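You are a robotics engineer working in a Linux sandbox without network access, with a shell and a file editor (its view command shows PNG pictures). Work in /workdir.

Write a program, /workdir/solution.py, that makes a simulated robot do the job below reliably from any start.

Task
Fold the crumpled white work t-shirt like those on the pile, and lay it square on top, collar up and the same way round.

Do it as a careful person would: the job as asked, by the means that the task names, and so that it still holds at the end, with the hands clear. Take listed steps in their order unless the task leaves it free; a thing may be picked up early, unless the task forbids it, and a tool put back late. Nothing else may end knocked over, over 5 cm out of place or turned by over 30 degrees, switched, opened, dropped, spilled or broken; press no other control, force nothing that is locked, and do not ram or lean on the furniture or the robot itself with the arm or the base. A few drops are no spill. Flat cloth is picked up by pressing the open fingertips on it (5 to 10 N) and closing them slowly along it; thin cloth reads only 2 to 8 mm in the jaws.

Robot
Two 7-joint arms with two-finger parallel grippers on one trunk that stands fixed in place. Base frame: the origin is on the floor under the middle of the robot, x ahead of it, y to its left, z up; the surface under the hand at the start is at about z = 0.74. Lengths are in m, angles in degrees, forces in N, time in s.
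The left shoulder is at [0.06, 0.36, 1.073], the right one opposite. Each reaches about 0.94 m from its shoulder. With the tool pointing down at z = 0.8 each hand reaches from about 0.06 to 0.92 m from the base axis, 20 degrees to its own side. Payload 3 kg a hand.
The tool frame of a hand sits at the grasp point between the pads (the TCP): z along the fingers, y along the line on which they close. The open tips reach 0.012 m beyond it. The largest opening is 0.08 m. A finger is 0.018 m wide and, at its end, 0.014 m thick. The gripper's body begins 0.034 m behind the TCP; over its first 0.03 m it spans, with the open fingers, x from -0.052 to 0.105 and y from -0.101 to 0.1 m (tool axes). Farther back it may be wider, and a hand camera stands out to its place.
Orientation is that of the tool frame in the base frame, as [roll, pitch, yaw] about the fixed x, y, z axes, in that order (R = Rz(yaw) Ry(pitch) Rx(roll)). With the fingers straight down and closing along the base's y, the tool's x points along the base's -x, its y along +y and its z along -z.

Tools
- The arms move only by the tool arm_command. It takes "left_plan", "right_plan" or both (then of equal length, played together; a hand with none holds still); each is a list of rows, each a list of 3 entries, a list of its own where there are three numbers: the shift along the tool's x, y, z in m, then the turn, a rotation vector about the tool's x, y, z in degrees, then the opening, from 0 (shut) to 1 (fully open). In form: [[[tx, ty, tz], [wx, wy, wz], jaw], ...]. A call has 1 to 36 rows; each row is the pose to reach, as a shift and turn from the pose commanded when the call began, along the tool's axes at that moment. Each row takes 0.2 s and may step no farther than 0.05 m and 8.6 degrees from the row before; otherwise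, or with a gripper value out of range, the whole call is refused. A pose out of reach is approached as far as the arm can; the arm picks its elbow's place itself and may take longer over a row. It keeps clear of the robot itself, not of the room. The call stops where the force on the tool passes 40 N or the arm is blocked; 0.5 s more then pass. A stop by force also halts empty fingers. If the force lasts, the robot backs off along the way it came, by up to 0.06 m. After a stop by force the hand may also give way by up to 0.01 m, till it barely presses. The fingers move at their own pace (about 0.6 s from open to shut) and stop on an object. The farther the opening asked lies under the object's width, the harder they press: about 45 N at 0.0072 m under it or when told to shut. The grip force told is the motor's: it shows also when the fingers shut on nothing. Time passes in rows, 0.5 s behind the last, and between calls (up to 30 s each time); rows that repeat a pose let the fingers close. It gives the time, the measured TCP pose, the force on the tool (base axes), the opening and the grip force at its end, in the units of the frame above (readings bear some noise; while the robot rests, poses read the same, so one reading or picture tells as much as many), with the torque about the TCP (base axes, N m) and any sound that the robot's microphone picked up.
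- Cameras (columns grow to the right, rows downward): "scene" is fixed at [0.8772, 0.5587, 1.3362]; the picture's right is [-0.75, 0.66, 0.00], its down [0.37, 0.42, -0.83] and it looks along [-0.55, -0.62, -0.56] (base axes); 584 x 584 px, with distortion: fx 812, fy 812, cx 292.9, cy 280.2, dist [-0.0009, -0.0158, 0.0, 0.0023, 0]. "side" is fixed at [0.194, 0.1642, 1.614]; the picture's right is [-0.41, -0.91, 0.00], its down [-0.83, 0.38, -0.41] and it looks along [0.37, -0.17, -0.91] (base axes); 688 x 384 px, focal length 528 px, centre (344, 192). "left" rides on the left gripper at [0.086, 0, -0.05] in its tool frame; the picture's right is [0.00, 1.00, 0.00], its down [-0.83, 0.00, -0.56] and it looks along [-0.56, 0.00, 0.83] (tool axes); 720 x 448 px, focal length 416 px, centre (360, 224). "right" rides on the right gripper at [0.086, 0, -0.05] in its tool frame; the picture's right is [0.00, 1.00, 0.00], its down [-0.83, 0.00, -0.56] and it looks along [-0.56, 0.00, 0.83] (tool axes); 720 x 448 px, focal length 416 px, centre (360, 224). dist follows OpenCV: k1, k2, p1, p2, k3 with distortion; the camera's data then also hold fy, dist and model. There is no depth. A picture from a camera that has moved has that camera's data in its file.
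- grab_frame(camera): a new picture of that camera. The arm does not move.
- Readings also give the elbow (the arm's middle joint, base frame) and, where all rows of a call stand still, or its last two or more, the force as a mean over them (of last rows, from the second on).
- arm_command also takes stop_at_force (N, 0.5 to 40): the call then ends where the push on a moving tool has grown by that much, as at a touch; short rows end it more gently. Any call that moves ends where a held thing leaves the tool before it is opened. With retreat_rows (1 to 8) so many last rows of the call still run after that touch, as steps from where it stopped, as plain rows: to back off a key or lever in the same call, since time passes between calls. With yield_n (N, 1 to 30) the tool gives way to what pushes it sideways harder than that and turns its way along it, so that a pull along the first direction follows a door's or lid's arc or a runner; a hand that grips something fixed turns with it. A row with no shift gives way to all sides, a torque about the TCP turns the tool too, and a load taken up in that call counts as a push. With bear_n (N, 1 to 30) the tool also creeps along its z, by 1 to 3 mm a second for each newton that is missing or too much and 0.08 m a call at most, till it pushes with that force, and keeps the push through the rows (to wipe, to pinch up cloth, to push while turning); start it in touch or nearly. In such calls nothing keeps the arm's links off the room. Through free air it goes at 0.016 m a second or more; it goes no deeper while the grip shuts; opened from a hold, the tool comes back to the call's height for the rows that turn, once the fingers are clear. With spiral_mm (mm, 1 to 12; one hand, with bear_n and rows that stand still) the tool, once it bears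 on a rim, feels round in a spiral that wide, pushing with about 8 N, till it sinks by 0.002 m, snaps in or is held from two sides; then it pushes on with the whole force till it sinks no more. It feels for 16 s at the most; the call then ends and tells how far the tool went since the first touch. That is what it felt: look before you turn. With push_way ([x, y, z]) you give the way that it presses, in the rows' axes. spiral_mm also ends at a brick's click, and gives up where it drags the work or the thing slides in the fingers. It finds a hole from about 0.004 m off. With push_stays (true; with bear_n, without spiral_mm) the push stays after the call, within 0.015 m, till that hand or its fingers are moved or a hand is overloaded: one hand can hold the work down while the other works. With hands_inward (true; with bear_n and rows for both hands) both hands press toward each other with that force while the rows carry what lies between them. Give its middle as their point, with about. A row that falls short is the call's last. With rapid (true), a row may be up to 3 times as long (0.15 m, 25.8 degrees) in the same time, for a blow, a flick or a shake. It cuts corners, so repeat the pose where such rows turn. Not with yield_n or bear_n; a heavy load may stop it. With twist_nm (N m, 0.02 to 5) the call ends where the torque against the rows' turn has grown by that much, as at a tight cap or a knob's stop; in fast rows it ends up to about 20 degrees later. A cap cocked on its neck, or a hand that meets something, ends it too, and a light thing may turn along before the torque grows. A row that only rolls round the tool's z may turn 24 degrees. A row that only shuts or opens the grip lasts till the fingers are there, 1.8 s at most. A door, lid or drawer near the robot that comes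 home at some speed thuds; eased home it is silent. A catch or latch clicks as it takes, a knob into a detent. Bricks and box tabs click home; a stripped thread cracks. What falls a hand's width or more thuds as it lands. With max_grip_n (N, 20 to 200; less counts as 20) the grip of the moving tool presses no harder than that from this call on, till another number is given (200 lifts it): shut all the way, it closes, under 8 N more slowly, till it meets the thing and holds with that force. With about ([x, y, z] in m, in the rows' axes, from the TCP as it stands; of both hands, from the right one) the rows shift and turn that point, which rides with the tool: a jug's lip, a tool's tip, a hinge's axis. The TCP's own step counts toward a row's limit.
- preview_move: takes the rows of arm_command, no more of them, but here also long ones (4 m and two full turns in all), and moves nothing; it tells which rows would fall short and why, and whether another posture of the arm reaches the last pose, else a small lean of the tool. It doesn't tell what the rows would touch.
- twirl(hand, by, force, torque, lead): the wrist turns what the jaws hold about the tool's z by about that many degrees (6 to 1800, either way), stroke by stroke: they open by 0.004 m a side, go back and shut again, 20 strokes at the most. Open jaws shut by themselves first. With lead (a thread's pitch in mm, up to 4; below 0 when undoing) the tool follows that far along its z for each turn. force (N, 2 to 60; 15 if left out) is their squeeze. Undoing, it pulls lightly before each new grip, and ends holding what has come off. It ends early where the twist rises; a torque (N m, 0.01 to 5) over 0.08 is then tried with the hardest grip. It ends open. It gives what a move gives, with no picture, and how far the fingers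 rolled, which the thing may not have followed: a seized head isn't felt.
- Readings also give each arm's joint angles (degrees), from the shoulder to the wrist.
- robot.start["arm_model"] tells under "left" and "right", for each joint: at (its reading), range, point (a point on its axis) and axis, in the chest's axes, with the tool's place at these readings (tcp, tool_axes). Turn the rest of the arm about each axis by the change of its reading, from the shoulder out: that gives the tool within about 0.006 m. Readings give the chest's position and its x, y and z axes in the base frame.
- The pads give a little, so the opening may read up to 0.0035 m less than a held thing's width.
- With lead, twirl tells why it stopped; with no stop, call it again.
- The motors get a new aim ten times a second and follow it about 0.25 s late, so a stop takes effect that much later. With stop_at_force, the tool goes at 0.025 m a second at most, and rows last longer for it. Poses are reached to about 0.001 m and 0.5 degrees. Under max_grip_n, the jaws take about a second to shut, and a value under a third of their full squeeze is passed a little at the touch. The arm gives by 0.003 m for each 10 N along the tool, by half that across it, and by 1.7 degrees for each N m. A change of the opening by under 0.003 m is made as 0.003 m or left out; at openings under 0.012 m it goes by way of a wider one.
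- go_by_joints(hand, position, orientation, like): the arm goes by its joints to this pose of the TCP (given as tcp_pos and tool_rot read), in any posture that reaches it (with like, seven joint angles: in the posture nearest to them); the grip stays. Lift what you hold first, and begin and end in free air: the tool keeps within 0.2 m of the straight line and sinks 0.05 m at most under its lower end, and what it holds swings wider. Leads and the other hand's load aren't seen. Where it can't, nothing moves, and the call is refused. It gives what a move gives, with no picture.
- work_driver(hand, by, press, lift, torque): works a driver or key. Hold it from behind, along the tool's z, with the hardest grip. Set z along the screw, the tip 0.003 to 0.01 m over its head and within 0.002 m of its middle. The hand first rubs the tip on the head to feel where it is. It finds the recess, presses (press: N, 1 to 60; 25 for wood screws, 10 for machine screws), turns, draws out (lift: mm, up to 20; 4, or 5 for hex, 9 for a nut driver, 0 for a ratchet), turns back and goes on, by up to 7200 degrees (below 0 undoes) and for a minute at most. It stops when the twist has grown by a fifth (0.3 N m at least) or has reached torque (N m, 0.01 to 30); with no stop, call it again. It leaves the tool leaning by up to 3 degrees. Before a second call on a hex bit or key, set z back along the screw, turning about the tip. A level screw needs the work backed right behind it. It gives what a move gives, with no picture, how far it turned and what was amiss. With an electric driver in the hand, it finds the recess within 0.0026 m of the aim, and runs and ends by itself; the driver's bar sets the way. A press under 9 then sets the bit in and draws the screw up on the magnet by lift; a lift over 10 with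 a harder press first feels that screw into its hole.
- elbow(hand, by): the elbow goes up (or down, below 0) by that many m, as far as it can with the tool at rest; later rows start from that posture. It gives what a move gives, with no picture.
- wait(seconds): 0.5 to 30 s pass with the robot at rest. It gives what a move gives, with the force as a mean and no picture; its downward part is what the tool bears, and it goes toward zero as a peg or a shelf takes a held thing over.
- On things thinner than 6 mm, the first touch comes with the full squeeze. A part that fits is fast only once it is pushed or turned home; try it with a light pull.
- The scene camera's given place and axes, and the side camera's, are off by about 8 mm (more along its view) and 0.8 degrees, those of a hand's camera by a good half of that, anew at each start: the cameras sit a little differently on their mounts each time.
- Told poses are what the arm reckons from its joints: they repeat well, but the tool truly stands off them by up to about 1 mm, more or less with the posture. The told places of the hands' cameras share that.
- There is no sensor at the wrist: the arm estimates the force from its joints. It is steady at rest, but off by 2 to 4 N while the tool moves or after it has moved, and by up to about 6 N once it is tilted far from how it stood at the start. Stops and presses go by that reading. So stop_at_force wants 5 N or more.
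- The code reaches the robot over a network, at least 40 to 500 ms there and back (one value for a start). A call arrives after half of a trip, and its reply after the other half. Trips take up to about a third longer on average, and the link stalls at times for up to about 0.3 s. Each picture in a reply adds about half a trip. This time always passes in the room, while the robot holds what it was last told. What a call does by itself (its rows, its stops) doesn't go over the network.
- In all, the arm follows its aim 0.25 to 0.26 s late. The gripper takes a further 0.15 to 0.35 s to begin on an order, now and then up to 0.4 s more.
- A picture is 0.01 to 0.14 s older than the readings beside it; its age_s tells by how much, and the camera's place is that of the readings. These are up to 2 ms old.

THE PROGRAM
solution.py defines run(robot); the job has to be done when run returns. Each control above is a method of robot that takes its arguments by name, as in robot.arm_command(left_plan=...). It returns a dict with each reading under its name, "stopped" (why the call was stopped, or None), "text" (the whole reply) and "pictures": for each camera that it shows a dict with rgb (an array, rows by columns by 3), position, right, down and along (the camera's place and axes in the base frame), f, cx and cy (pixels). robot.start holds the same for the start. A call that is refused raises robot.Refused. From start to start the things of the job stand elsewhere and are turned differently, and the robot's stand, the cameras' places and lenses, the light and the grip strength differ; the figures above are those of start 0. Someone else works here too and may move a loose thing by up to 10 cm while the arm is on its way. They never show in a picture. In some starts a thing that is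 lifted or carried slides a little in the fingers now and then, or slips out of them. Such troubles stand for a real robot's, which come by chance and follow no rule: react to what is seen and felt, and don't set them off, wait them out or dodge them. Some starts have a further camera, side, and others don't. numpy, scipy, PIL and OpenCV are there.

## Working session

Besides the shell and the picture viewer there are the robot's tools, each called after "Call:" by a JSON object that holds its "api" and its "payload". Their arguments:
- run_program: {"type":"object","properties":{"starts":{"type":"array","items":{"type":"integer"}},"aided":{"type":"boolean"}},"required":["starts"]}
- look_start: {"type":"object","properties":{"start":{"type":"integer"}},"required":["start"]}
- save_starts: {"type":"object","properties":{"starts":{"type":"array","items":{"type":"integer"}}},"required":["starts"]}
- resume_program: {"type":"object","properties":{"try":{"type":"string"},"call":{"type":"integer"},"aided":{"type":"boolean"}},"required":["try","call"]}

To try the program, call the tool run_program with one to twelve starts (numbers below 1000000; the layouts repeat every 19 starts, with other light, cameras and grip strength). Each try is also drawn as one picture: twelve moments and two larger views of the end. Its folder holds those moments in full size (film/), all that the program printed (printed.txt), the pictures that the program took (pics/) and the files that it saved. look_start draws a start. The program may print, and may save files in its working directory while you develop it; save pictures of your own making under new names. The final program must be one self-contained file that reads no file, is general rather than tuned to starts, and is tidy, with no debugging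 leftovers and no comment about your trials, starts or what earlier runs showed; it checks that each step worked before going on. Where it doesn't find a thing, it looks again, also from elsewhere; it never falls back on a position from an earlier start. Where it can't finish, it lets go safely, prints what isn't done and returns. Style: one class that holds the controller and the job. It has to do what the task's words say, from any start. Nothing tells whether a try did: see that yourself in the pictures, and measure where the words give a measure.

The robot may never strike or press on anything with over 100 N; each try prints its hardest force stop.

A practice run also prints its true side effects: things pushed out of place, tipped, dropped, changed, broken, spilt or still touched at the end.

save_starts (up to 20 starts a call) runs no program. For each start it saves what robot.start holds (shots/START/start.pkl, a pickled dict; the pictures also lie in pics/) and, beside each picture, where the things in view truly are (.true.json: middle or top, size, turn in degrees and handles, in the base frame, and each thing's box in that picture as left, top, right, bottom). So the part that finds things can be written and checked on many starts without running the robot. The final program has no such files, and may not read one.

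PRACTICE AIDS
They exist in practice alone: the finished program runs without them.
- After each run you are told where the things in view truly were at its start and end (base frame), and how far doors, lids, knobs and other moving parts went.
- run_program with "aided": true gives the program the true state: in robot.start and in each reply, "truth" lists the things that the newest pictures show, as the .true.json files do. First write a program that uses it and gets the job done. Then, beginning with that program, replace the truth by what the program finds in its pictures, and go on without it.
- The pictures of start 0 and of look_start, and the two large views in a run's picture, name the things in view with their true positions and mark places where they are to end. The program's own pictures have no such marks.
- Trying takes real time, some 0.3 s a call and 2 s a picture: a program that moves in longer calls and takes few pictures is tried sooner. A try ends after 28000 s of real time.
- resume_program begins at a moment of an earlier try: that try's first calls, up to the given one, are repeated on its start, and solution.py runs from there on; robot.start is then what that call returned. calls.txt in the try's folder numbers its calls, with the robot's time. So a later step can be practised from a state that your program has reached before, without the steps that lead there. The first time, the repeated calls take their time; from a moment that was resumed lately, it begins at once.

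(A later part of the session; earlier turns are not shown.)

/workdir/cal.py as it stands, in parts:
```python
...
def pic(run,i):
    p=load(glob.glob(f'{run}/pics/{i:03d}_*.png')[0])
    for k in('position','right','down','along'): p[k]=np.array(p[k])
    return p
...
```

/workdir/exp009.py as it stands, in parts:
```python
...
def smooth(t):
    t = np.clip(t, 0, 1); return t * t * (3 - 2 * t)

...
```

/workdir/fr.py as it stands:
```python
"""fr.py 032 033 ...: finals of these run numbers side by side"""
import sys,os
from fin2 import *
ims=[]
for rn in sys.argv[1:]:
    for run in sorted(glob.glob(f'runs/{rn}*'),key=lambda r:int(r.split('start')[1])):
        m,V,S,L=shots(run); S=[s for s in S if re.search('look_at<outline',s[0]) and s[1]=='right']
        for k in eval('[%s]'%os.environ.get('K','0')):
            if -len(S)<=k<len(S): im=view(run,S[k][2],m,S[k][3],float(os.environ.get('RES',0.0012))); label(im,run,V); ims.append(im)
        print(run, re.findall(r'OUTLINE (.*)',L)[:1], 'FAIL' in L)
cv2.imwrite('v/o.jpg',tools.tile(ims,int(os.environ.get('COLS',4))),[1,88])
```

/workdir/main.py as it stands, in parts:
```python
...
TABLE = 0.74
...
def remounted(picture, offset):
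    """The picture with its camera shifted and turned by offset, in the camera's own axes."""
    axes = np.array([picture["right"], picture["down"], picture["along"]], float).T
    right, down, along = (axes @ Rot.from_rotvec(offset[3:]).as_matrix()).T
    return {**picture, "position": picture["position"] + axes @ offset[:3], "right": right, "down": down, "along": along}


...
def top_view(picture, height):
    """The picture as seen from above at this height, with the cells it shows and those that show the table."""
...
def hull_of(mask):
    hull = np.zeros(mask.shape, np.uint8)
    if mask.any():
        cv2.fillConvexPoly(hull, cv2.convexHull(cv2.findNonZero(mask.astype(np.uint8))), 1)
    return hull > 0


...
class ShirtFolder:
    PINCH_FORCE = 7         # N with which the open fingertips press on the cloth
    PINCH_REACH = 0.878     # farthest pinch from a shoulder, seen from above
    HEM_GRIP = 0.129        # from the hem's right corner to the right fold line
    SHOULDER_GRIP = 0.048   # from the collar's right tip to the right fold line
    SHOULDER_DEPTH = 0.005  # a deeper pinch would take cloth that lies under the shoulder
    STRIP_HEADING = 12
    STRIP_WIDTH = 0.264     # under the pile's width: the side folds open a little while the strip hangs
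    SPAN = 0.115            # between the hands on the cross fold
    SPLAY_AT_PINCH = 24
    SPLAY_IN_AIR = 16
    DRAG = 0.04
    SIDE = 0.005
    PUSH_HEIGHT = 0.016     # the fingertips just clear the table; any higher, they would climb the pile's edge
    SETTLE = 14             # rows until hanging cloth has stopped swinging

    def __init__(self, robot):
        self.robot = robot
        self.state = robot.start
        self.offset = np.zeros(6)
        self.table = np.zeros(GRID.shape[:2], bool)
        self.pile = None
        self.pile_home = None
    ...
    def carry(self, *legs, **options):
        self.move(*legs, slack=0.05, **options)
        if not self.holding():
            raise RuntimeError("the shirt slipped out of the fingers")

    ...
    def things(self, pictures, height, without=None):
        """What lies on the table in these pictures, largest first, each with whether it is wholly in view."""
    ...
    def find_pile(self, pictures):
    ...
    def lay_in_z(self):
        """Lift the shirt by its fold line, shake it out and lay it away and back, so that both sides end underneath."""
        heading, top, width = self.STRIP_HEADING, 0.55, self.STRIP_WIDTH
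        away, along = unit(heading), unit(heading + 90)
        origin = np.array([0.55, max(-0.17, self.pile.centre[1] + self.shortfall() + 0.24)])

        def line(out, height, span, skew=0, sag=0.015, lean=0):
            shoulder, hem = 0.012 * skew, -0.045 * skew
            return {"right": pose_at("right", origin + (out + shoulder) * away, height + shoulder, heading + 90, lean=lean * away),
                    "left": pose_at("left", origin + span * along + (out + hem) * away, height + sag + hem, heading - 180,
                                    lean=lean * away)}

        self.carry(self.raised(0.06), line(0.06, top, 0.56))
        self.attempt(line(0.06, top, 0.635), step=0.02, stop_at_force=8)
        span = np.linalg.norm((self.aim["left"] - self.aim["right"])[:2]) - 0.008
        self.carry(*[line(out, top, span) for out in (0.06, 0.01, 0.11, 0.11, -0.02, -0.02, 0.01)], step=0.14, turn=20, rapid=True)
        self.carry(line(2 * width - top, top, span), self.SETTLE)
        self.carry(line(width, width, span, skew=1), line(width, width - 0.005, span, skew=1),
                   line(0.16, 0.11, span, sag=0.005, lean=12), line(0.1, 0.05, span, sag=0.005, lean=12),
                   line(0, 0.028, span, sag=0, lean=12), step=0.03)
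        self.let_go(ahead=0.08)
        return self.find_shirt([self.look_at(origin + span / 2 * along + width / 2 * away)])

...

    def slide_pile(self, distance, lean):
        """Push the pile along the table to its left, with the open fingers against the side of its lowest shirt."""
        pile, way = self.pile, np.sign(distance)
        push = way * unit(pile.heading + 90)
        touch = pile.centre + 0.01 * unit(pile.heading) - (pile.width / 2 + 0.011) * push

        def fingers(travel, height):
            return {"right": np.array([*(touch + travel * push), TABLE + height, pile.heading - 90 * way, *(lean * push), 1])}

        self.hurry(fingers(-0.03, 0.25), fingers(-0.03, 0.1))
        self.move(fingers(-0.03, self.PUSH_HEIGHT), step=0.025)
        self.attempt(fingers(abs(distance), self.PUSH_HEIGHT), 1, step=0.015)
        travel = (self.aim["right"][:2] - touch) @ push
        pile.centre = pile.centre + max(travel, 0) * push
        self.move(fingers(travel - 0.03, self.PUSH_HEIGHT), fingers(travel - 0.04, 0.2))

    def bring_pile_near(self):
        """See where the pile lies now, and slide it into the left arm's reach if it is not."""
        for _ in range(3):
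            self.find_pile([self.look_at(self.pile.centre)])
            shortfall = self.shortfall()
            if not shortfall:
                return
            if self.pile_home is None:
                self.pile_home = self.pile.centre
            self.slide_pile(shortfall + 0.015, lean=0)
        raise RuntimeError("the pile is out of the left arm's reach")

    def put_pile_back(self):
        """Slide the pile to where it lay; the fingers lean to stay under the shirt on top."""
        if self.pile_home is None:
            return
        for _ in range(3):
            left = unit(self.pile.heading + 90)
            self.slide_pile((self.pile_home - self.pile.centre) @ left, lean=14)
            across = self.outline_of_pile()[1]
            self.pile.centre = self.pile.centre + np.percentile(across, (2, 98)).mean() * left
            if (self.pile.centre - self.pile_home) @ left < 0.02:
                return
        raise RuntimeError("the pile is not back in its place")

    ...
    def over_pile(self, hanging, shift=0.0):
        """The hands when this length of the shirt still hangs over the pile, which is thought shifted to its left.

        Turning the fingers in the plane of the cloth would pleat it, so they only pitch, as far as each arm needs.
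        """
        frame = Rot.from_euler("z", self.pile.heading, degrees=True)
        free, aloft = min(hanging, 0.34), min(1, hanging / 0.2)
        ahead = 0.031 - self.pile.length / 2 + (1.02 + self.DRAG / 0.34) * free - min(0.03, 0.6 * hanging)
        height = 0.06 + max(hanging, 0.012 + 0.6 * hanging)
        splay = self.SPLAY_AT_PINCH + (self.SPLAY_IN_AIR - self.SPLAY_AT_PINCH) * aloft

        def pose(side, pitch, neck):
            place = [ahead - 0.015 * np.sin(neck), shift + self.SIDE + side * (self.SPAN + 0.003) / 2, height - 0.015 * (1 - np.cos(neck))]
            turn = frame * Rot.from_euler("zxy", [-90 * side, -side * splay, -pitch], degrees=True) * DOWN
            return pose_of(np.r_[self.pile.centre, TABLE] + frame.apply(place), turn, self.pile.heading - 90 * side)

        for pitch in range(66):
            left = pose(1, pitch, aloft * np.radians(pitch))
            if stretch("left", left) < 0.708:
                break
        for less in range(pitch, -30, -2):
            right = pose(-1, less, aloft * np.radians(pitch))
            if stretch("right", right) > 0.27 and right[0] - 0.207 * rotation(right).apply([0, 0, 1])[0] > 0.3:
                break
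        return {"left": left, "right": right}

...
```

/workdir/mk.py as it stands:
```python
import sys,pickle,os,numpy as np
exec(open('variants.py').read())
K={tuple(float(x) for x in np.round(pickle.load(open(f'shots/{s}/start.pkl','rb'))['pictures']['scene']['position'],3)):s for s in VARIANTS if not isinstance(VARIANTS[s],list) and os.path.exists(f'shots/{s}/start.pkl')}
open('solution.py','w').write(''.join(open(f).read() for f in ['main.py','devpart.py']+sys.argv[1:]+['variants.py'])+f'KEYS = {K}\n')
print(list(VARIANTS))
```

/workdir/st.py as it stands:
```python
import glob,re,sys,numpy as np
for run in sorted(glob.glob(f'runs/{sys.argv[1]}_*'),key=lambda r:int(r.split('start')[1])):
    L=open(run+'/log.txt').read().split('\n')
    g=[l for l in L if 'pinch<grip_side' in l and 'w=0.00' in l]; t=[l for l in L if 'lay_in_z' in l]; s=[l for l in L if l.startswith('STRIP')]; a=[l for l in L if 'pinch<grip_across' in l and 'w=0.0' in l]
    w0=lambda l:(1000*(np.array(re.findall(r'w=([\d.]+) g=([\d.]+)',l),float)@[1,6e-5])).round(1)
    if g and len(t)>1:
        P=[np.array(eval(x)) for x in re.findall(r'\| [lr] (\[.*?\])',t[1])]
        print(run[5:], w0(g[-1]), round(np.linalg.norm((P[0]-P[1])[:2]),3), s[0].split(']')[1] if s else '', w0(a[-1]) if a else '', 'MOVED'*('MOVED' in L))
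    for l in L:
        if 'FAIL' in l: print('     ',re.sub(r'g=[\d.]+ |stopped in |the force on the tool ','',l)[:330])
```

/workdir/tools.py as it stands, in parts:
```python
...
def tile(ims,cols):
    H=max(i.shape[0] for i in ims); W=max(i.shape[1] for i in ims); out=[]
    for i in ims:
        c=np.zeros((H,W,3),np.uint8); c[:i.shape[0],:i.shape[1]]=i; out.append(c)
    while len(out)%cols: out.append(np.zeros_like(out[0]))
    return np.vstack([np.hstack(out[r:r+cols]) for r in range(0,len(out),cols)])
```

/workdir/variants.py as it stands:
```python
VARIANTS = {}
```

View /workdir/v/o.jpg

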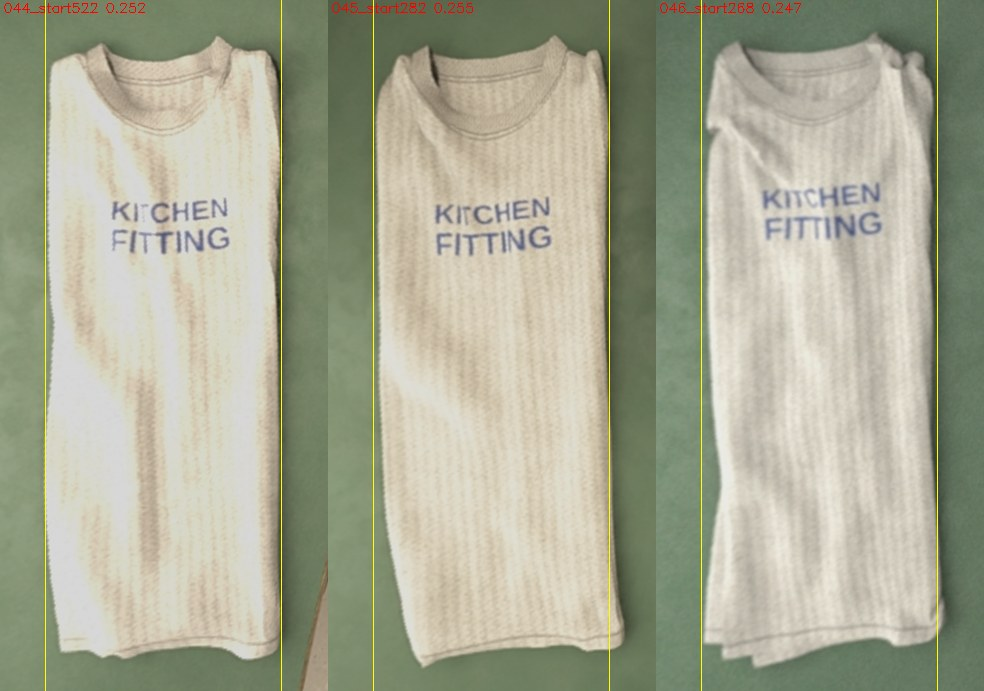

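```bash
cd /workdir && cp main.py dev/main_037.py && python3 - <<'EOF'
s=open('main.py').read()
def rep(a,b):
    global s
    assert s.count(a)==1,a
    s=s.replace(a,b)
rep('''    STRIP_HEADING = 12
    STRIP_WIDTH = 0.264     # under the pile's width: the side folds open a little while the strip hangs
    SPAN = 0.115            # between the hands on the cross fold
    SPLAY_AT_PINCH = 24
    SPLAY_IN_AIR = 16
    DRAG = 0.04
    SIDE = 0.005
    PUSH_HEIGHT = 0.016     # the fingertips just clear the table; any higher, they would climb the pile's edge
''','''    STRIP_HEADING = 12      # the way across the strip, which keeps both of its ends within reach
    STRIP_WIDTH = 0.252     # under the pile's width: the side folds bulge, and open a little while the strip hangs
    SPAN = 0.115            # between the hands on the cross fold
    SPLAY_AT_PINCH = 24     # the wrists lean apart so far that the grippers clear each other
    SPLAY_IN_AIR = 16
    PUSH_HEIGHT = 0.016     # the fingertips just clear the table; any higher, they would climb the pile's edge
    PUSH_LEAN = 14          # the fingers stay under a shirt that overhangs the pile
''')
rep('''        self.carry(line(2 * width - top, top, span), self.SETTLE)
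        self.carry(line(width, width, span, skew=1), line(width, width - 0.005, span, skew=1),
''','''        self.carry(line(width - 0.285, 0.5, span, skew=1), self.SETTLE)
        self.carry(line(width - 0.005, 0.33, span, skew=1), line(width, width, span, skew=1),
''')
rep('''        """Lift the shirt by its fold line, shake it out and lay it away and back, so that both sides end underneath."""
''','''        """Lift the shirt by its fold line, shake it out and lay it away and back, so that both sides end underneath.

        The way out is flat enough to drag the hanging edge, which then trails whichever way it was curled.
        """
''')
rep('def slide_pile(self, distance, lean):','def slide_pile(self, distance):')
rep('''            return {"right": np.array([*(touch + travel * push), TABLE + height, pile.heading - 90 * way, *(lean * push), 1])}''',
    '''            return {"right": np.array([*(touch + travel * push), TABLE + height, pile.heading - 90 * way, *(self.PUSH_LEAN * push), 1])}''')
rep('self.slide_pile(shortfall + 0.015, lean=0)','self.slide_pile(shortfall + 0.015)')
rep('self.slide_pile((self.pile_home - self.pile.centre) @ left, lean=14)','self.slide_pile((self.pile_home - self.pile.centre) @ left)')
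rep('"""Slide the pile to where it lay; the fingers lean to stay under the shirt on top."""','"""Slide the pile to where it lay."""')
rep('(1.02 + self.DRAG / 0.34) * free','1.138 * free')
rep('shift + self.SIDE + side','shift + 0.005 + side')
rep('''        Turning the fingers in the plane of the cloth would pleat it, so they only pitch, as far as each arm needs.
''','''        They draw back a little faster than they sink, which keeps the cloth smooth. Turning the fingers in the plane
        of the cloth would pleat it, so they only pitch, as far as each arm needs.
''')
open('main.py','w').write(s)
EOF
python3 mk.py; cat mock2.py | head -70
```

```text
[]
import sys,importlib.util,numpy as np,json,glob,cv2,os
from scipy.spatial.transform import Rotation as Rot
import mock,kin,gap
from cal import pic,remount
spec=importlib.util.spec_from_file_location('sol','/workdir/solution.py'); m=importlib.util.module_from_spec(spec); spec.loader.exec_module(m)
m.note=(lambda *a:print('  ',*a) if a and (str(a[0])[:5] in('VARIA','PILE','STRIP','Trace','OUTLI','SHIRT','EDGE','HANGI','MOVED','  Fil','Unfin') or 'FAIL' in str(a[0]) or 'Error' in str(a[0]) or 'Unfinished' in str(a[0])) else None)
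REF=np.array([[0.347,0.364],[0.322,-0.059],[0.681,-0.191],[0.73,0.374]])
def sprite(run,i,h,test):
    p=remount(pic(f'runs/{run}',i),np.load(f'dev/m_{run}.npy')); v=m.top_view(p,h)
    b=[b for b in m.blobs_of(m.shaped(v.seen&~v.green&(m.GRID[...,0]>test[2]),cv2.MORPH_OPEN,0.01),0.02) if b[int((test[0]-0.1)/0.002),int((test[1]+1)/0.002)]][0]
    return v.rgb,b
SH=sprite('012_start19',4,0.005,(0.5,0.1,0.275)); PI=sprite('012_start19',2,0.025,(0.469,-0.394,0.275)); ST=sprite('012_start20',23,0.005,(0.6,0.15,0.375))
rng=np.random.default_rng(0); TEX=cv2.GaussianBlur(rng.normal(0,1,m.GRID.shape[:2]).astype(np.float32),(0,0),2)*25
def put(W,spr,src,dst,deg):
    R=Rot.from_euler('z',-deg,degrees=True).as_matrix()[:2,:2]; Q=(m.GRID-dst)@R.T+src
    i,j=((Q[...,0]-0.1)/0.002).astype(np.float32),((Q[...,1]+1)/0.002).astype(np.float32)
    k=cv2.remap(spr[1].astype(np.uint8),j,i,cv2.INTER_NEAREST)>0; W[k]=cv2.remap(spr[0],j,i,cv2.INTER_LINEAR)[k]
class M2(mock.Mock):
    def __init__(s,n,pile=None):
        super().__init__(n); s.pile=np.array(m.PILES[n%19] if pile is None else pile)
        t=[t for t in sum([json.load(open(f))['things'] for f in glob.glob(f'shots/{n}/pics/*.true.json')],[]) if 'work' in t['name']][0]
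        c=np.array(t['own_corners'])[:,:2]; A=REF-REF.mean(0); B=c-c.mean(0)
        s.shirt=[SH,REF.mean(0),c.mean(0),np.degrees(np.arctan2((A[:,0]*B[:,1]-A[:,1]*B[:,0]).sum(),(A*B).sum()))]; s.held=None; s.mingap=9; s.home=s.pile.copy(); s.npic=0
    def arm_command(s,**k):
        before={h:s.p[h][0][:2].copy() for h in s.p}
        opening=[h for h in s.p if k.get(h+'_plan') and k[h+'_plan'][0][2]>0.2 and s.st[h+'_grip_width']<0.01 and s.p[h][0][2]<0.83]
        r=super().arm_command(**k); r['stopped']=None; r['text']=''
        for h in s.p:
            r[h+'_joint angles']=s.q[h].tolist()
            if r[h+'_grip_width']<0.005: r[h+'_grip_width']=0.007
        g=[x for x in gap.gaps(s.q['left'],s.q['right']) if x[2]<2][0][0]; s.mingap=min(s.mingap,g)
        pushed=s.p['right'][0][2]<0.77 and s.st['right_grip_width']>0.07 and abs(s.p['right'][0][0]-s.pile[0])<0.05 and abs(s.p['right'][0][1]-s.pile[1])<0.152+0.2*(np.linalg.norm(before['right']-s.p['right'][0][:2])>0.04 and s.p['right'][0][1]<0)
        if pushed and abs(before['right'][1]-s.p['right'][0][1])>0.035:
            w=np.sign(s.p['right'][0][1]-before['right'][1]); s.pile[1]=s.p['right'][0][1]+w*0.151; print('   pushed to',s.pile.round(3))
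        if 'bear_n' in k: s.held=before
        if len(opening)==1 and s.held is not None and s.shirt[0] is SH and before['right'][0]>0.55: s.shirt[2]=s.shirt[2]+0.8*(before['right']-s.held['right'])
        if len(opening)==2:
            d=before['left']-before['right']
            if np.linalg.norm(d)>0.45: s.shirt=[ST,np.array([0.55,-0.17]),before['right'],m.heading_of(d)-102]
            elif before['right'][1]>0.1: hd=m.heading_of(d)+90; s.shirt=[PI,np.array([0.469,-0.394]),(before['left']+before['right'])/2-0.17*m.unit(hd),hd-180]
            else: s.shirt=[PI,np.array([0.469,-0.394]),s.pile,0]; print('   release',{h:v.round(3).tolist() for h,v in before.items()})
        return r
    def grab_frame(s,camera):
        s.npic+=1
        W=np.zeros(m.GRID.shape[:2]+(3,),np.float32)+[120,112,100]; X,Y=m.GRID[...,0],m.GRID[...,1]; px,py=s.home
        t=(X>px-0.205)&(X<px+0.495)&(Y>py-0.225)&(Y<py+1.17); W[t]=(np.array([90,125,95])+TEX[...,None])[t]
        px,py=s.home; put(W,PI,np.array([0.469,-0.394]),s.pile,0); put(W,*s.shirt)
        P,R=s.p[camera if camera in s.p else 'right']
        p=dict(position=P+R.apply([0.086,0,-0.05]),right=R.apply([0,1,0.]),down=R.apply([-0.829,0,-0.559]),along=R.apply([-0.559,0,0.829]),f=416.,cx=360.,cy=224.)
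        uv=np.stack(np.meshgrid(np.arange(720.),np.arange(448.)),-1).reshape(-1,2); Q=m.to_table(p,uv)[0].reshape(448,720,2)
        p['rgb']=cv2.remap(W.astype(np.float32),((Q[...,1]+1)/0.002).astype(np.float32),((Q[...,0]-0.1)/0.002).astype(np.float32),cv2.INTER_LINEAR,borderValue=(120,112,100)).clip(0,255).astype(np.uint8)
        p['rgb'][365:,30:185]=40; p['rgb'][365:,505:670]=40; s.pics=getattr(s,'pics',[])+[p['rgb'][::2,::2,::-1]]
        return {**s.st,'pictures':{camera:p}}
import tools
ims=[]
for a in sys.argv[1:]:
    n,*pl=a.split(','); print('START',a); r=M2(int(n),[float(x) for x in pl] or None); m.run(r); print('   time %.0f pics %d gap %.3f'%(r.st['time'],r.npic,r.mingap)); ims+=r.pics
cv2.imwrite('v/o.jpg',tools.tile(ims[:32],4),[1,80])
```

```bash
cd /workdir && ls shots | tr '\n' ' '; nproc; (for n in 1 3 4 9 12 10; do timeout 500 python3 mock2.py $n > v/mock_$n.txt 2>&1 & done; wait); for n in 1 3 4 9 12 10; do grep -vE "VARIANT|PILE|SHIRT|STRIP" v/mock_$n.txt | cut -c1-200; done
```

```text
0 1 10 100 106 11 119 12 13 138 14 15 157 16 17 176 18 195 2 214 28 3 4 5 6 62 68 7 8 81 87 9 2
START 1
   pushed to [ 0.569 -0.273]
   release {'left': [0.418, -0.212], 'right': [0.419, -0.33]}
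   OUTLINE [-0.171  0.163 -0.13   0.132  0.173  0.134]
Done: laying the shirt neatly on the pile.
   pushed to [ 0.569 -0.501]
   OUTLINE [-0.173  0.161 -0.136  0.126  0.173  0.134]
Done: leaving the pile in its place.
   time 89 pics 13 gap 0.384
START 3
   pushed to [ 0.469 -0.363]
   release {'left': [0.318, -0.302], 'right': [0.319, -0.42]}
   OUTLINE [-0.171  0.163 -0.13   0.132  0.173  0.134]
Done: laying the shirt neatly on the pile.
   pushed to [ 0.469 -0.601]
   OUTLINE [-0.173  0.161 -0.136  0.126  0.173  0.134]
Done: leaving the pile in its place.
   time 87 pics 12 gap 0.303
START 4
   pushed to [ 0.469 -0.364]
   release {'left': [0.318, -0.302], 'right': [0.32, -0.42]}
   OUTLINE [-0.171  0.163 -0.13   0.132  0.173  0.134]
Done: laying the shirt neatly on the pile.
   pushed to [ 0.469 -0.551]
   OUTLINE [-0.172  0.161 -0.136  0.126  0.173  0.134]
Done: leaving the pile in its place.
   time 85 pics 12 gap 0.303
START 9
   pushed to [ 0.569 -0.273]
   release {'left': [0.418, -0.212], 'right': [0.419, -0.33]}
   OUTLINE [-0.171  0.163 -0.13   0.132  0.173  0.134]
Done: laying the shirt neatly on the pile.
   pushed to [ 0.569 -0.401]
   OUTLINE [-0.172  0.162 -0.136  0.126  0.173  0.134]
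Done: leaving the pile in its place.
   time 83 pics 12 gap 0.406
START 12
   pushed to [ 0.419 -0.394]
   release {'left': [0.268, -0.332], 'right': [0.269, -0.45]}
   OUTLINE [-0.171  0.163 -0.13   0.132  0.173  0.134]
Done: laying the shirt neatly on the pile.
   pushed to [ 0.419 -0.551]
   OUTLINE [-0.172  0.161 -0.136  0.126  0.173  0.134]
Done: leaving the pile in its place.
   time 84 pics 12 gap 0.251
START 10
   pushed to [ 0.419 -0.393]
   release {'left': [0.268, -0.332], 'right': [0.269, -0.451]}
   OUTLINE [-0.171  0.163 -0.13   0.132  0.173  0.134]
Done: laying the shirt neatly on the pile.
   pushed to [ 0.419 -0.501]
   OUTLINE [-0.172  0.162 -0.136  0.126  0.173  0.134]
Done: leaving the pile in its place.
   time 83 pics 12 gap 0.249
```

Call:
{"api": "run_program", "payload": {"starts": [533,534,535,536,537,538,540,541,542,544,545,549]}}

```text
start 533: the program ran to its end; ended at 124 s after 50 calls; force stops 0; side effects: none; picture: runs/047_start533/film.png
truly, at the start (base frame, m): white work t-shirt middle [0.666, 0.025, 0.752], its own corners (two of the hem, then the upper outer ends) [[0.43, 0.259, 0.742], [0.413, -0.166, 0.742], [0.774, -0.291, 0.757], [0.813, 0.275, 0.741]], the middle of its top edge [0.819, 0.006, 0.745], 55% lying open; folded white t-shirt middle [0.569, -0.494, 0.769], turned -89.0 degrees; folded white t-shirt middle [0.586, -0.489, 0.749], turned -91.0 degrees
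truly, at the end (base frame, m): white work t-shirt middle [0.56, -0.499, 0.793], its own corners (two of the hem, then the upper outer ends) [[0.705, -0.42, 0.789], [0.686, -0.531, 0.783], [0.679, -0.45, 0.786], [0.637, -0.448, 0.794]], the middle of its top edge [0.737, -0.492, 0.781], 27% lying open
Done: laying the shirt neatly on the pile.
Done: leaving the pile in its place.

start 534: the program ran to its end; ended at 112 s after 48 calls; force stops 0; side effects: none; picture: runs/047_start534/film.png
truly, at the start (base frame, m): white work t-shirt middle [0.604, 0.107, 0.752], its own corners (two of the hem, then the upper outer ends) [[0.34, 0.31, 0.742], [0.377, -0.113, 0.742], [0.751, -0.192, 0.757], [0.718, 0.374, 0.741]], the middle of its top edge [0.757, 0.107, 0.745], 55% lying open; folded white t-shirt middle [0.519, -0.444, 0.769], turned -89.0 degrees; folded white t-shirt middle [0.536, -0.439, 0.749], turned -91.0 degrees
truly, at the end (base frame, m): white work t-shirt middle [0.502, -0.455, 0.794], its own corners (two of the hem, then the upper outer ends) [[0.618, -0.425, 0.799], [0.627, -0.478, 0.791], [0.595, -0.399, 0.796], [0.589, -0.456, 0.784]], the middle of its top edge [0.678, -0.442, 0.781], 28% lying open
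Done: laying the shirt neatly on the pile.
Done: leaving the pile in its place.

start 535: the program ran to its end; ended at 133 s after 51 calls; force stops 0; side effects: none; picture: runs/047_start535/film.png
truly, at the start (base frame, m): white work t-shirt middle [0.567, -0.074, 0.752], its own corners (two of the hem, then the upper outer ends) [[0.334, 0.163, 0.742], [0.31, -0.261, 0.742], [0.669, -0.391, 0.757], [0.717, 0.173, 0.741]], the middle of its top edge [0.719, -0.096, 0.745], 55% lying open; folded white t-shirt middle [0.469, -0.594, 0.769], turned -89.0 degrees; folded white t-shirt middle [0.486, -0.589, 0.749], turned -91.0 degrees
truly, at the end (base frame, m): white work t-shirt middle [0.453, -0.608, 0.794], its own corners (two of the hem, then the upper outer ends) [[0.58, -0.554, 0.784], [0.557, -0.628, 0.79], [0.571, -0.597, 0.795], [0.54, -0.596, 0.784]], the middle of its top edge [0.637, -0.608, 0.781], 28% lying open
Not done: laying the shirt neatly on the pile (the shirt stands out 2.5 cm beyond the pile).
Done: leaving the pile in its place.

start 536: the program ran to its end; ended at 118 s after 48 calls; force stops 0; side effects: none; picture: runs/047_start536/film.png
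truly, at the start (base frame, m): white work t-shirt middle [0.546, -0.019, 0.752], its own corners (two of the hem, then the upper outer ends) [[0.286, 0.188, 0.742], [0.315, -0.236, 0.742], [0.687, -0.32, 0.757], [0.664, 0.246, 0.741]], the middle of its top edge [0.699, -0.022, 0.745], 55% lying open; folded white t-shirt middle [0.469, -0.544, 0.769], turned -89.0 degrees; folded white t-shirt middle [0.486, -0.539, 0.749], turned -91.0 degrees
truly, at the end (base frame, m): white work t-shirt middle [0.45, -0.555, 0.792], its own corners (two of the hem, then the upper outer ends) [[0.594, -0.488, 0.787], [0.557, -0.579, 0.787], [0.571, -0.523, 0.793], [0.545, -0.509, 0.789]], the middle of its top edge [0.632, -0.563, 0.784], 28% lying open
Done: laying the shirt neatly on the pile.
Done: leaving the pile in its place.

start 537: the program ran to its end; ended at 116 s after 48 calls; force stops 0; side effects: none; picture: runs/047_start537/film.png
truly, at the start (base frame, m): white work t-shirt middle [0.554, 0.088, 0.752], its own corners (two of the hem, then the upper outer ends) [[0.28, 0.275, 0.742], [0.34, -0.145, 0.742], [0.718, -0.202, 0.757], [0.653, 0.361, 0.741]], the middle of its top edge [0.707, 0.097, 0.745], 55% lying open; folded white t-shirt middle [0.469, -0.444, 0.769], turned -89.0 degrees; folded white t-shirt middle [0.486, -0.439, 0.749], turned -91.0 degrees
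truly, at the end (base frame, m): white work t-shirt middle [0.458, -0.452, 0.792], its own corners (two of the hem, then the upper outer ends) [[0.596, -0.368, 0.787], [0.559, -0.483, 0.792], [0.595, -0.42, 0.78], [0.541, -0.42, 0.784]], the middle of its top edge [0.646, -0.423, 0.781], 30% lying open
Done: laying the shirt neatly on the pile.
Done: leaving the pile in its place.

start 538: the program ran to its end; ended at 101 s after 36 calls; force stops 0; side effects: none; picture: runs/047_start538/film.png
truly, at the start (base frame, m): white work t-shirt middle [0.546, 0.146, 0.752], its own corners (two of the hem, then the upper outer ends) [[0.339, 0.406, 0.742], [0.271, -0.013, 0.742], [0.615, -0.18, 0.757], [0.721, 0.377, 0.741]], the middle of its top edge [0.694, 0.108, 0.745], 55% lying open; folded white t-shirt middle [0.419, -0.394, 0.769], turned -89.0 degrees; folded white t-shirt middle [0.436, -0.389, 0.749], turned -91.0 degrees
truly, at the end (base frame, m): white work t-shirt middle [0.389, -0.398, 0.792], its own corners (two of the hem, then the upper outer ends) [[0.534, -0.298, 0.781], [0.515, -0.43, 0.788], [0.509, -0.369, 0.786], [0.479, -0.36, 0.785]], the middle of its top edge [0.563, -0.427, 0.781], 28% lying open
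Done: laying the shirt neatly on the pile.
Done: leaving the pile in its place.

start 540: the program ran to its end; ended at 110 s after 49 calls; force stops 0; side effects: none; picture: runs/047_start540/film.png
truly, at the start (base frame, m): white work t-shirt middle [0.659, 0.081, 0.752], its own corners (two of the hem, then the upper outer ends) [[0.405, 0.296, 0.742], [0.422, -0.128, 0.742], [0.792, -0.224, 0.757], [0.785, 0.343, 0.741]], the middle of its top edge [0.812, 0.074, 0.745], 55% lying open; folded white t-shirt middle [0.569, -0.444, 0.769], turned -89.0 degrees; folded white t-shirt middle [0.586, -0.439, 0.749], turned -91.0 degrees
truly, at the end (base frame, m): white work t-shirt middle [0.557, -0.444, 0.796], its own corners (two of the hem, then the upper outer ends) [[0.658, -0.355, 0.806], [0.686, -0.469, 0.787], [0.652, -0.422, 0.802], [0.651, -0.387, 0.805]], the middle of its top edge [0.732, -0.444, 0.781], 28% lying open
Done: laying the shirt neatly on the pile.
Done: leaving the pile in its place.

start 541: the program ran to its end; ended at 126 s after 55 calls; force stops 0; side effects: none; picture: runs/047_start541/film.png
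truly, at the start (base frame, m): white work t-shirt middle [0.695, 0.155, 0.752], its own corners (two of the hem, then the upper outer ends) [[0.432, 0.358, 0.742], [0.467, -0.065, 0.742], [0.841, -0.144, 0.757], [0.81, 0.421, 0.741]], the middle of its top edge [0.849, 0.154, 0.745], 55% lying open; folded white t-shirt middle [0.569, -0.394, 0.769], turned -89.0 degrees; folded white t-shirt middle [0.586, -0.389, 0.749], turned -91.0 degrees
truly, at the end (base frame, m): white work t-shirt middle [0.55, -0.404, 0.794], its own corners (two of the hem, then the upper outer ends) [[0.681, -0.333, 0.787], [0.667, -0.427, 0.784], [0.664, -0.375, 0.798], [0.623, -0.384, 0.791]], the middle of its top edge [0.734, -0.414, 0.781], 29% lying open
Looking again: the shirt lies too bunched to find its shoulder and hem.
Done: laying the shirt neatly on the pile.
Done: leaving the pile in its place.

start 542: the program ran to its end; ended at 124 s after 48 calls; force stops 0; side effects: none; picture: runs/047_start542/film.png
truly, at the start (base frame, m): white work t-shirt middle [0.537, 0.046, 0.752], its own corners (two of the hem, then the upper outer ends) [[0.305, 0.284, 0.742], [0.28, -0.139, 0.742], [0.639, -0.271, 0.757], [0.688, 0.294, 0.741]], the middle of its top edge [0.689, 0.025, 0.745], 55% lying open; folded white t-shirt middle [0.419, -0.494, 0.769], turned -89.0 degrees; folded white t-shirt middle [0.436, -0.489, 0.749], turned -91.0 degrees
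truly, at the end (base frame, m): white work t-shirt middle [0.401, -0.499, 0.793], its own corners (two of the hem, then the upper outer ends) [[0.54, -0.402, 0.784], [0.534, -0.518, 0.786], [0.521, -0.449, 0.793], [0.476, -0.467, 0.784]], the middle of its top edge [0.574, -0.485, 0.781], 27% lying open
Done: laying the shirt neatly on the pile.
Done: leaving the pile in its place.

start 544: the program ran to its end; ended at 137 s after 48 calls; force stops 0; side effects: none; picture: runs/047_start544/film.png
truly, at the start (base frame, m): white work t-shirt middle [0.514, 0.0, 0.752], its own corners (two of the hem, then the upper outer ends) [[0.236, 0.183, 0.742], [0.303, -0.236, 0.742], [0.682, -0.288, 0.757], [0.609, 0.274, 0.741]], the middle of its top edge [0.667, 0.011, 0.745], 55% lying open; folded white t-shirt middle [0.419, -0.544, 0.769], turned -89.0 degrees; folded white t-shirt middle [0.436, -0.539, 0.749], turned -91.0 degrees
truly, at the end (base frame, m): white work t-shirt middle [0.399, -0.549, 0.794], its own corners (two of the hem, then the upper outer ends) [[0.554, -0.454, 0.782], [0.518, -0.599, 0.782], [0.507, -0.475, 0.806], [0.476, -0.531, 0.784]], the middle of its top edge [0.571, -0.533, 0.781], 26% lying open
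Done: laying the shirt neatly on the pile.
Done: leaving the pile in its place.

start 545: the program ran to its end; ended at 112 s after 48 calls; force stops 0; side effects: none; picture: runs/047_start545/film.png
truly, at the start (base frame, m): white work t-shirt middle [0.577, 0.044, 0.752], its own corners (two of the hem, then the upper outer ends) [[0.359, 0.297, 0.742], [0.309, -0.125, 0.742], [0.659, -0.278, 0.757], [0.742, 0.282, 0.741]], the middle of its top edge [0.727, 0.013, 0.746], 55% lying open; folded white t-shirt middle [0.469, -0.494, 0.769], turned -89.0 degrees; folded white t-shirt middle [0.486, -0.489, 0.749], turned -91.0 degrees
truly, at the end (base frame, m): white work t-shirt middle [0.453, -0.5, 0.791], its own corners (two of the hem, then the upper outer ends) [[0.586, -0.374, 0.785], [0.576, -0.527, 0.791], [0.581, -0.476, 0.786], [0.529, -0.438, 0.784]], the middle of its top edge [0.639, -0.496, 0.781], 30% lying open
Done: laying the shirt neatly on the pile.
Done: leaving the pile in its place.

start 549: the program ran to its end; ended at 119 s after 48 calls; force stops 0; side effects: none; picture: runs/047_start549/film.png
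truly, at the start (base frame, m): white work t-shirt middle [0.567, 0.066, 0.752], its own corners (two of the hem, then the upper outer ends) [[0.336, 0.305, 0.742], [0.309, -0.119, 0.742], [0.668, -0.251, 0.757], [0.719, 0.313, 0.741]], the middle of its top edge [0.718, 0.043, 0.746], 55% lying open; folded white t-shirt middle [0.469, -0.494, 0.769], turned -89.0 degrees; folded white t-shirt middle [0.486, -0.489, 0.749], turned -91.0 degrees
truly, at the end (base frame, m): white work t-shirt middle [0.455, -0.502, 0.792], its own corners (two of the hem, then the upper outer ends) [[0.602, -0.405, 0.796], [0.581, -0.533, 0.786], [0.572, -0.445, 0.795], [0.536, -0.46, 0.785]], the middle of its top edge [0.637, -0.5, 0.781], 28% lying open
Done: laying the shirt neatly on the pile.
Done: leaving the pile in its place.
```

```bash
cd /workdir; python3 st.py 047 && python3 fr.py 047 && cp v/o.jpg v/f.jpg && python3 fin.py s 047 && cp v/o.jpg v/s.jpg; grep -vE "^\[|  AT" runs/047_start541/log.txt | head -20
```

```text
047_start533 [3.9 5.9] 0.634  101.6 0.252 0.706 0.276 0.89 [8.8 7.2] 
047_start534 [5.2 6.8] 0.632  102.1 0.255 0.689 0.272 0.91 [8.1 8.2] 
047_start535 [3.3 6.3] 0.634  103.3 0.241 0.682 0.267 0.92 [9.8 9.1] 
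047_start536 [4.5 7.1] 0.623  103.8 0.252 0.681 0.259 0.94 [7.5 9.4] 
047_start537 [4.7 7.4] 0.624  102.3 0.257 0.672 0.267 0.91 [7.7 7.5] 
047_start538 [4.9 6.3] 0.632  102.2 0.251 0.682 0.284 0.89 [8.  8.1] 
047_start540 [3.9 6.4] 0.634  101.5 0.276 0.693 0.291 0.91 [7.3 8.2] 
      [73.4] pinch<grip_across FAIL row 8 (right hand): the held thing left the tool; the comma | l [0.6504, 0.3117, 0.7596] F=[-0.3, 1.9, 3.0] w=0.019 q=[-26, 54, 34, 94, -24, 65, -152] | r [0.5472, 0.2928, 0.7603] F=[-1.1, 0.8, 1.6] w=0.0195 q=[55, 68, 0, 62, -28, 36, 65]
047_start541 [4.8 6.6] 0.621  102.8 0.251 0.682 0.276 0.91 [7.7 7.6] 
047_start542 [4.5 4.6] 0.635  101.7 0.249 0.691 0.287 0.85 [8.4 7.3] 
047_start544 [4.7 8.2] 0.635  101.7 0.243 0.698 0.275 0.87 [8.4 8.9] 
047_start545 [6.3 6.4] 0.633  103.3 0.261 0.691 0.282 0.92 [8.2 8. ] 
047_start549 [5.4 7.4] 0.621  101.9 0.254 0.673 0.285 0.91 [8.4 8. ] 
runs/047_start533 ['[-0.199  0.181 -0.155  0.138  0.181  0.139]'] False
runs/047_start534 ['[-0.189  0.175 -0.149  0.154  0.183  0.14 ]'] False
runs/047_start535 ['[-0.191  0.172 -0.164  0.157  0.181  0.139]'] False
runs/047_start536 ['[-0.198  0.182 -0.162  0.136  0.181  0.139]'] False
runs/047_start537 ['[-0.185  0.199 -0.156  0.152  0.18   0.139]'] False
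runs/047_start538 ['[-0.204  0.17  -0.163  0.143  0.182  0.14 ]'] False
runs/047_start540 ['[-0.187  0.181 -0.152  0.161  0.181  0.139]'] True
runs/047_start541 ['[-0.183  0.192 -0.15   0.134  0.183  0.135]'] False
runs/047_start542 ['[-0.205  0.177 -0.151  0.139  0.181  0.14 ]'] False
runs/047_start544 ['[-0.197  0.173 -0.146  0.138  0.181  0.139]'] False
runs/047_start545 ['[-0.191  0.187 -0.16   0.158  0.181  0.14 ]'] False
runs/047_start549 ['[-0.188  0.176 -0.154  0.143  0.18   0.138]'] False
   pic 1 ('look_at<survey', 'right', np.float64(2.2))
   pic 2 ('look_at<survey', 'right', np.float64(4.6))
   pic 3 ('look_at<survey', 'right', np.float64(8.6))
PILE [0.5679, -0.3955] -0.7 0.366 0.279
VARIANT 9 {}
OFFSET [-0.00046, -0.00351, -0.00449, 0.00673, 0.00411, -0.0015]
SHIRT [0.705 0.187] 47 0.132
   pic 4 ('look_at<look_again', 'right', np.float64(17.3))
   pic 5 ('look_at<look_again', 'right', np.float64(20.3))
   pic 6 ('has_moved<pinch', 'right', np.float64(23.4))
   pic 7 ('has_moved<pinch', 'left', np.float64(23.4))
   pic 8 ('look_at<lay_in_z', 'right', np.float64(63.2))
STRIP [0.5912, 0.2831] 102.8 0.251 0.682 0.276 0.91
   pic 9 ('look_at<bring_pile_near', 'right', np.float64(65.1))
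PILE [0.5669, -0.3945] 0.3 0.365 0.283
   pic 10 ('look_at<bring_pile_near', 'right', np.float64(75.7))
PILE [0.5649, -0.2895] -0.3 0.367 0.269
   pic 11 ('has_moved<pinch', 'left', np.float64(78.7))
   pic 12 ('has_moved<pinch', 'right', np.float64(78.7))
   pic 13 ('look_at<outline_of_pile', 'right', np.float64(115.7))
```

View /workdir/v/f.jpg

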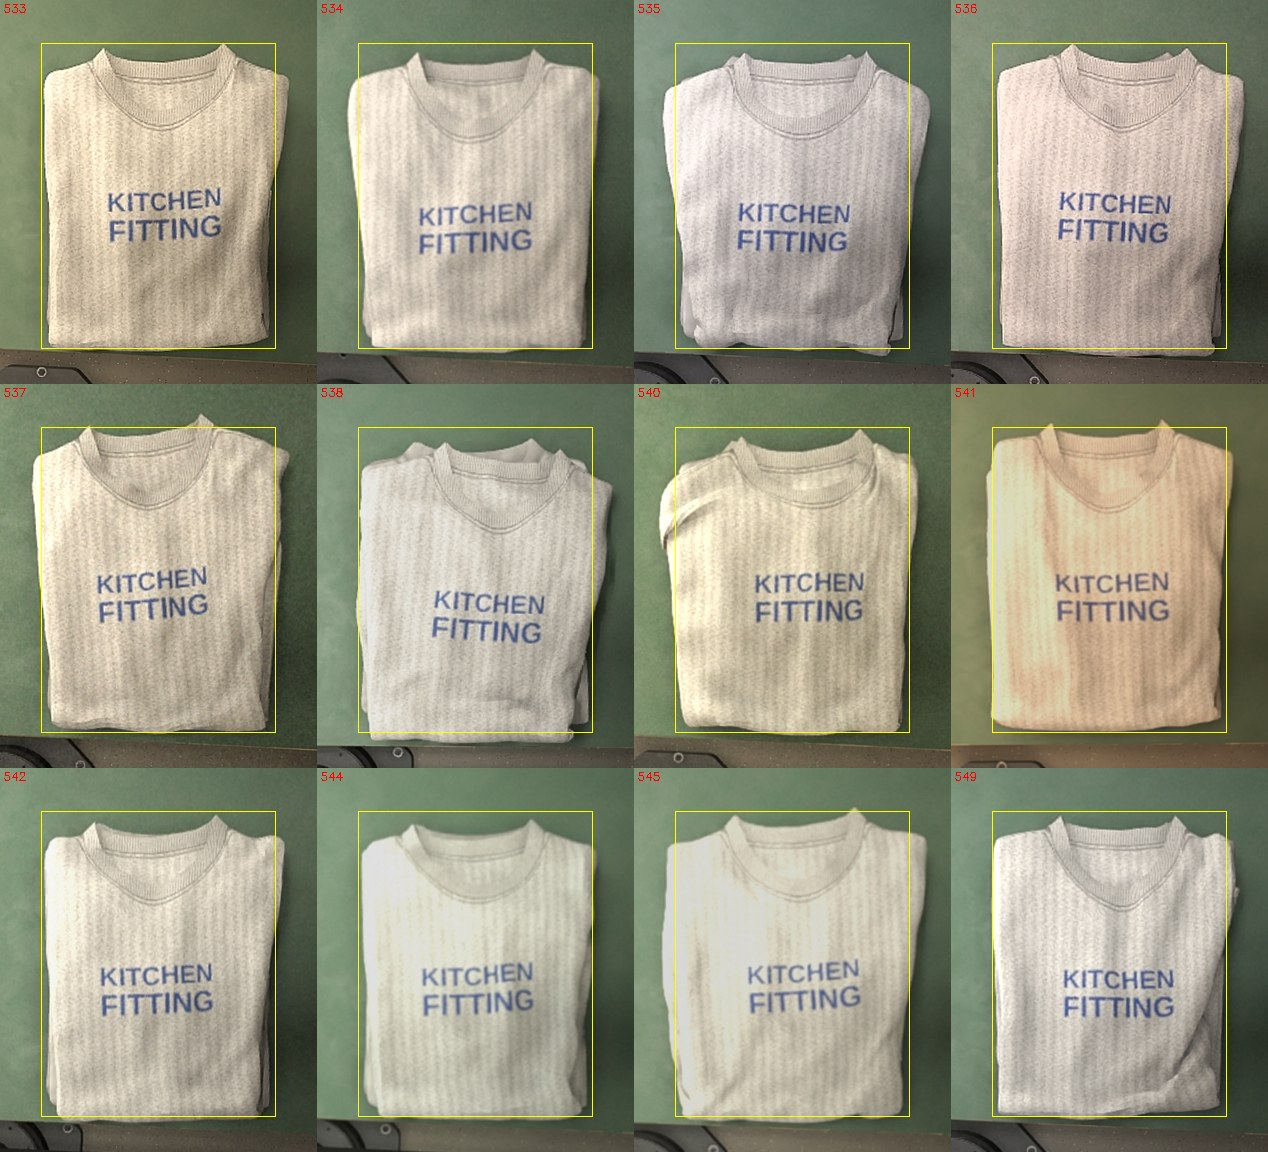

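View /workdir/v/s.jpg

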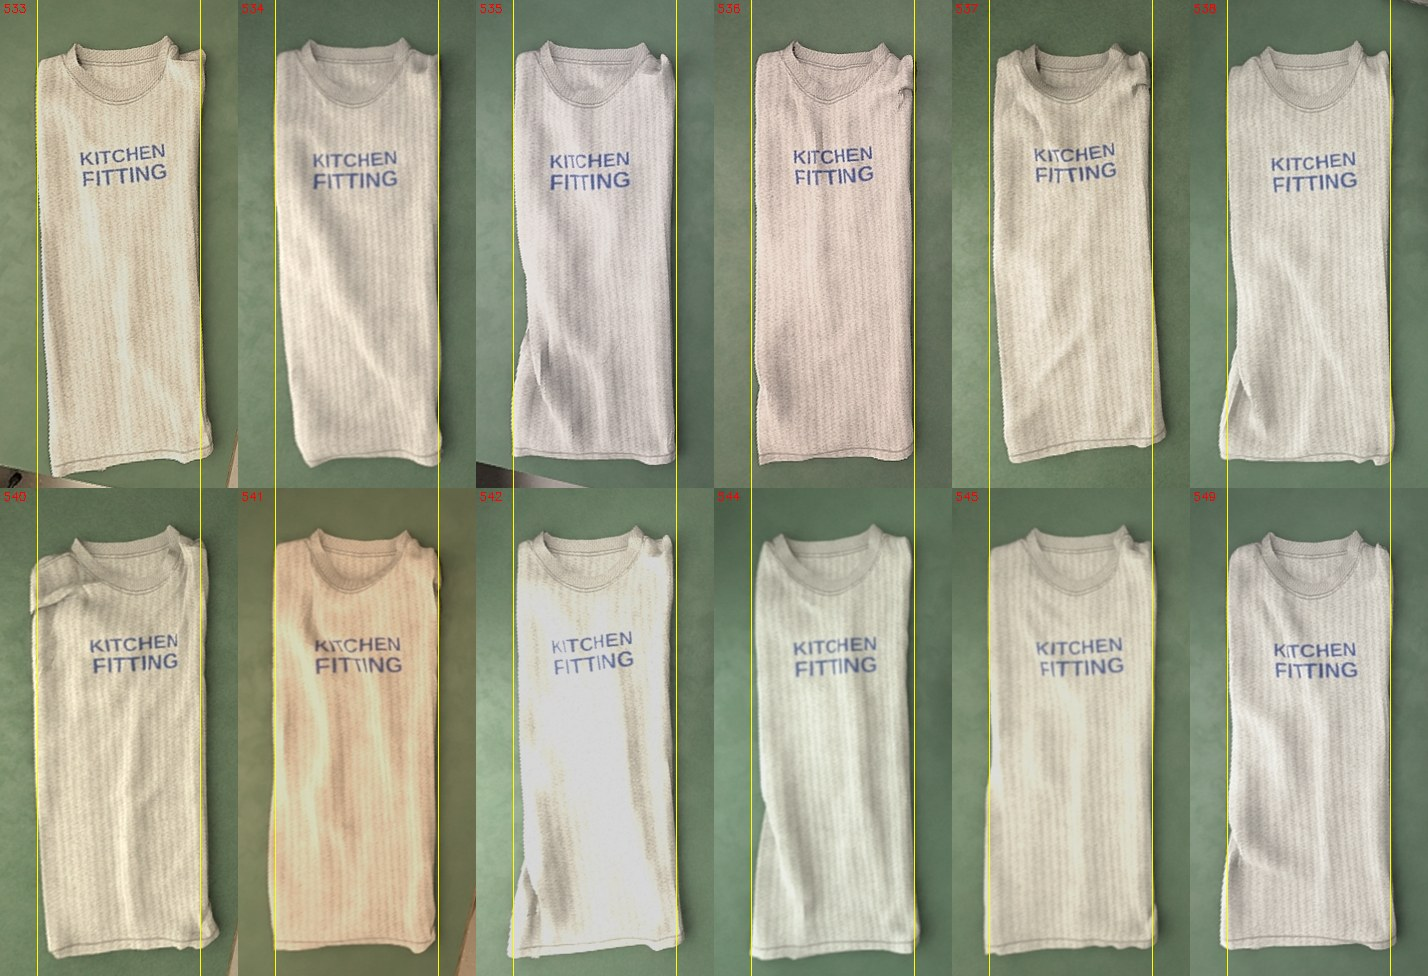

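```bash
cd /workdir && cat rp.py | head -40; cat > dbg541.py <<'EOF'
import numpy as np,cv2,re,sys,tools
import main as m
from cal import pic
run=sys.argv[1]; L=open(run+'/log.txt').read(); off=np.array(eval(re.search(r'OFFSET (.*)',L)[1]))
import glob
ids=sorted(int(p.split('/')[-1][:3]) for p in glob.glob(run+'/pics/*_right.png') if '/000_' not in p)[:3]
P=[m.remounted({**pic(run,i),'position':np.array(pic(run,i)['position'])},off) for i in ids]
class R: start={h+k:v for h in m.HANDS for k,v in (('_grip_width',0.08),('_tcp_pos',[0,0,0]),('_tool_rot',[180,0,180]))}
s=m.ShirtFolder(R); s.find_pile(P[:2]); f=s.things(P,0.005,without=s.pile)
print([(round(b.sum()*4e-6,3),w) for b,w in f])
ims=[]
for p in P:
    v=m.top_view(p,0.005); im=v.rgb[...,::-1].astype(np.uint8).copy(); im[~v.seen]//=3; im[v.green]=im[v.green]*[0.5,1,0.5]
    for c,col in ((f[0][0],(0,0,255)),(m.hull_of(s.table),(255,0,0))): cv2.drawContours(im,cv2.findContours(c.astype(np.uint8),1,1)[0],-1,col,1)
    ims.append(np.ascontiguousarray(im[::-1,::-1][:,100:900]))
cv2.imwrite('v/o.jpg',tools.tile(ims+[cv2.resize(P[2]['rgb'][...,::-1],(800,498))],2),[1,85])
EOF
python3 dbg541.py runs/047_start541
```

```text
"""offline replay of the perception of a run"""
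from fin2 import *
import main as M
class R: start={h+k:v for h in M.HANDS for k,v in (('_grip_width',.08),('_tcp_pos',[0,0,0]),('_tool_rot',[180,0,180]))}
def replay(run):
    m,V,S,L=shots(run); d=M.ShirtFolder(R); raw=[pic(run,s[2]) for s in S if 'survey' in s[0]]
    d.things(raw[:2],0.005); ps=[remount(p,m) for p in raw]
    def look(tag):
        q=[remount(pic(run,s[2]),m) for s in S if tag in s[0]]; d.look_at=lambda *a,**k:q.pop(0)
    look('look_at<find_pile'); d.find_pile(ps[:2]); look('look_at<find_shirt'); cloth=d.find_shirt(ps)
    st=[remount(pic(run,s[2]),m) for s in S if 'lay_in_z' in s[0] or 'measure_strip' in s[0]][:1]
    return d,ps,cloth,st
def show(p,mask,d):
    v=M.top_view(p,0.005).rgb[...,::-1].clip(0,255).astype(np.uint8).copy()
    for mk,c in ((mask,(0,0,255)),(M.hull_of(d.table),(255,0,0))): cv2.drawContours(v,cv2.findContours(mk.astype(np.uint8),1,2)[0],-1,c,1)
    return v[500:60:-1,900:200:-1]
[(np.float64(0.132), np.True_)]
```

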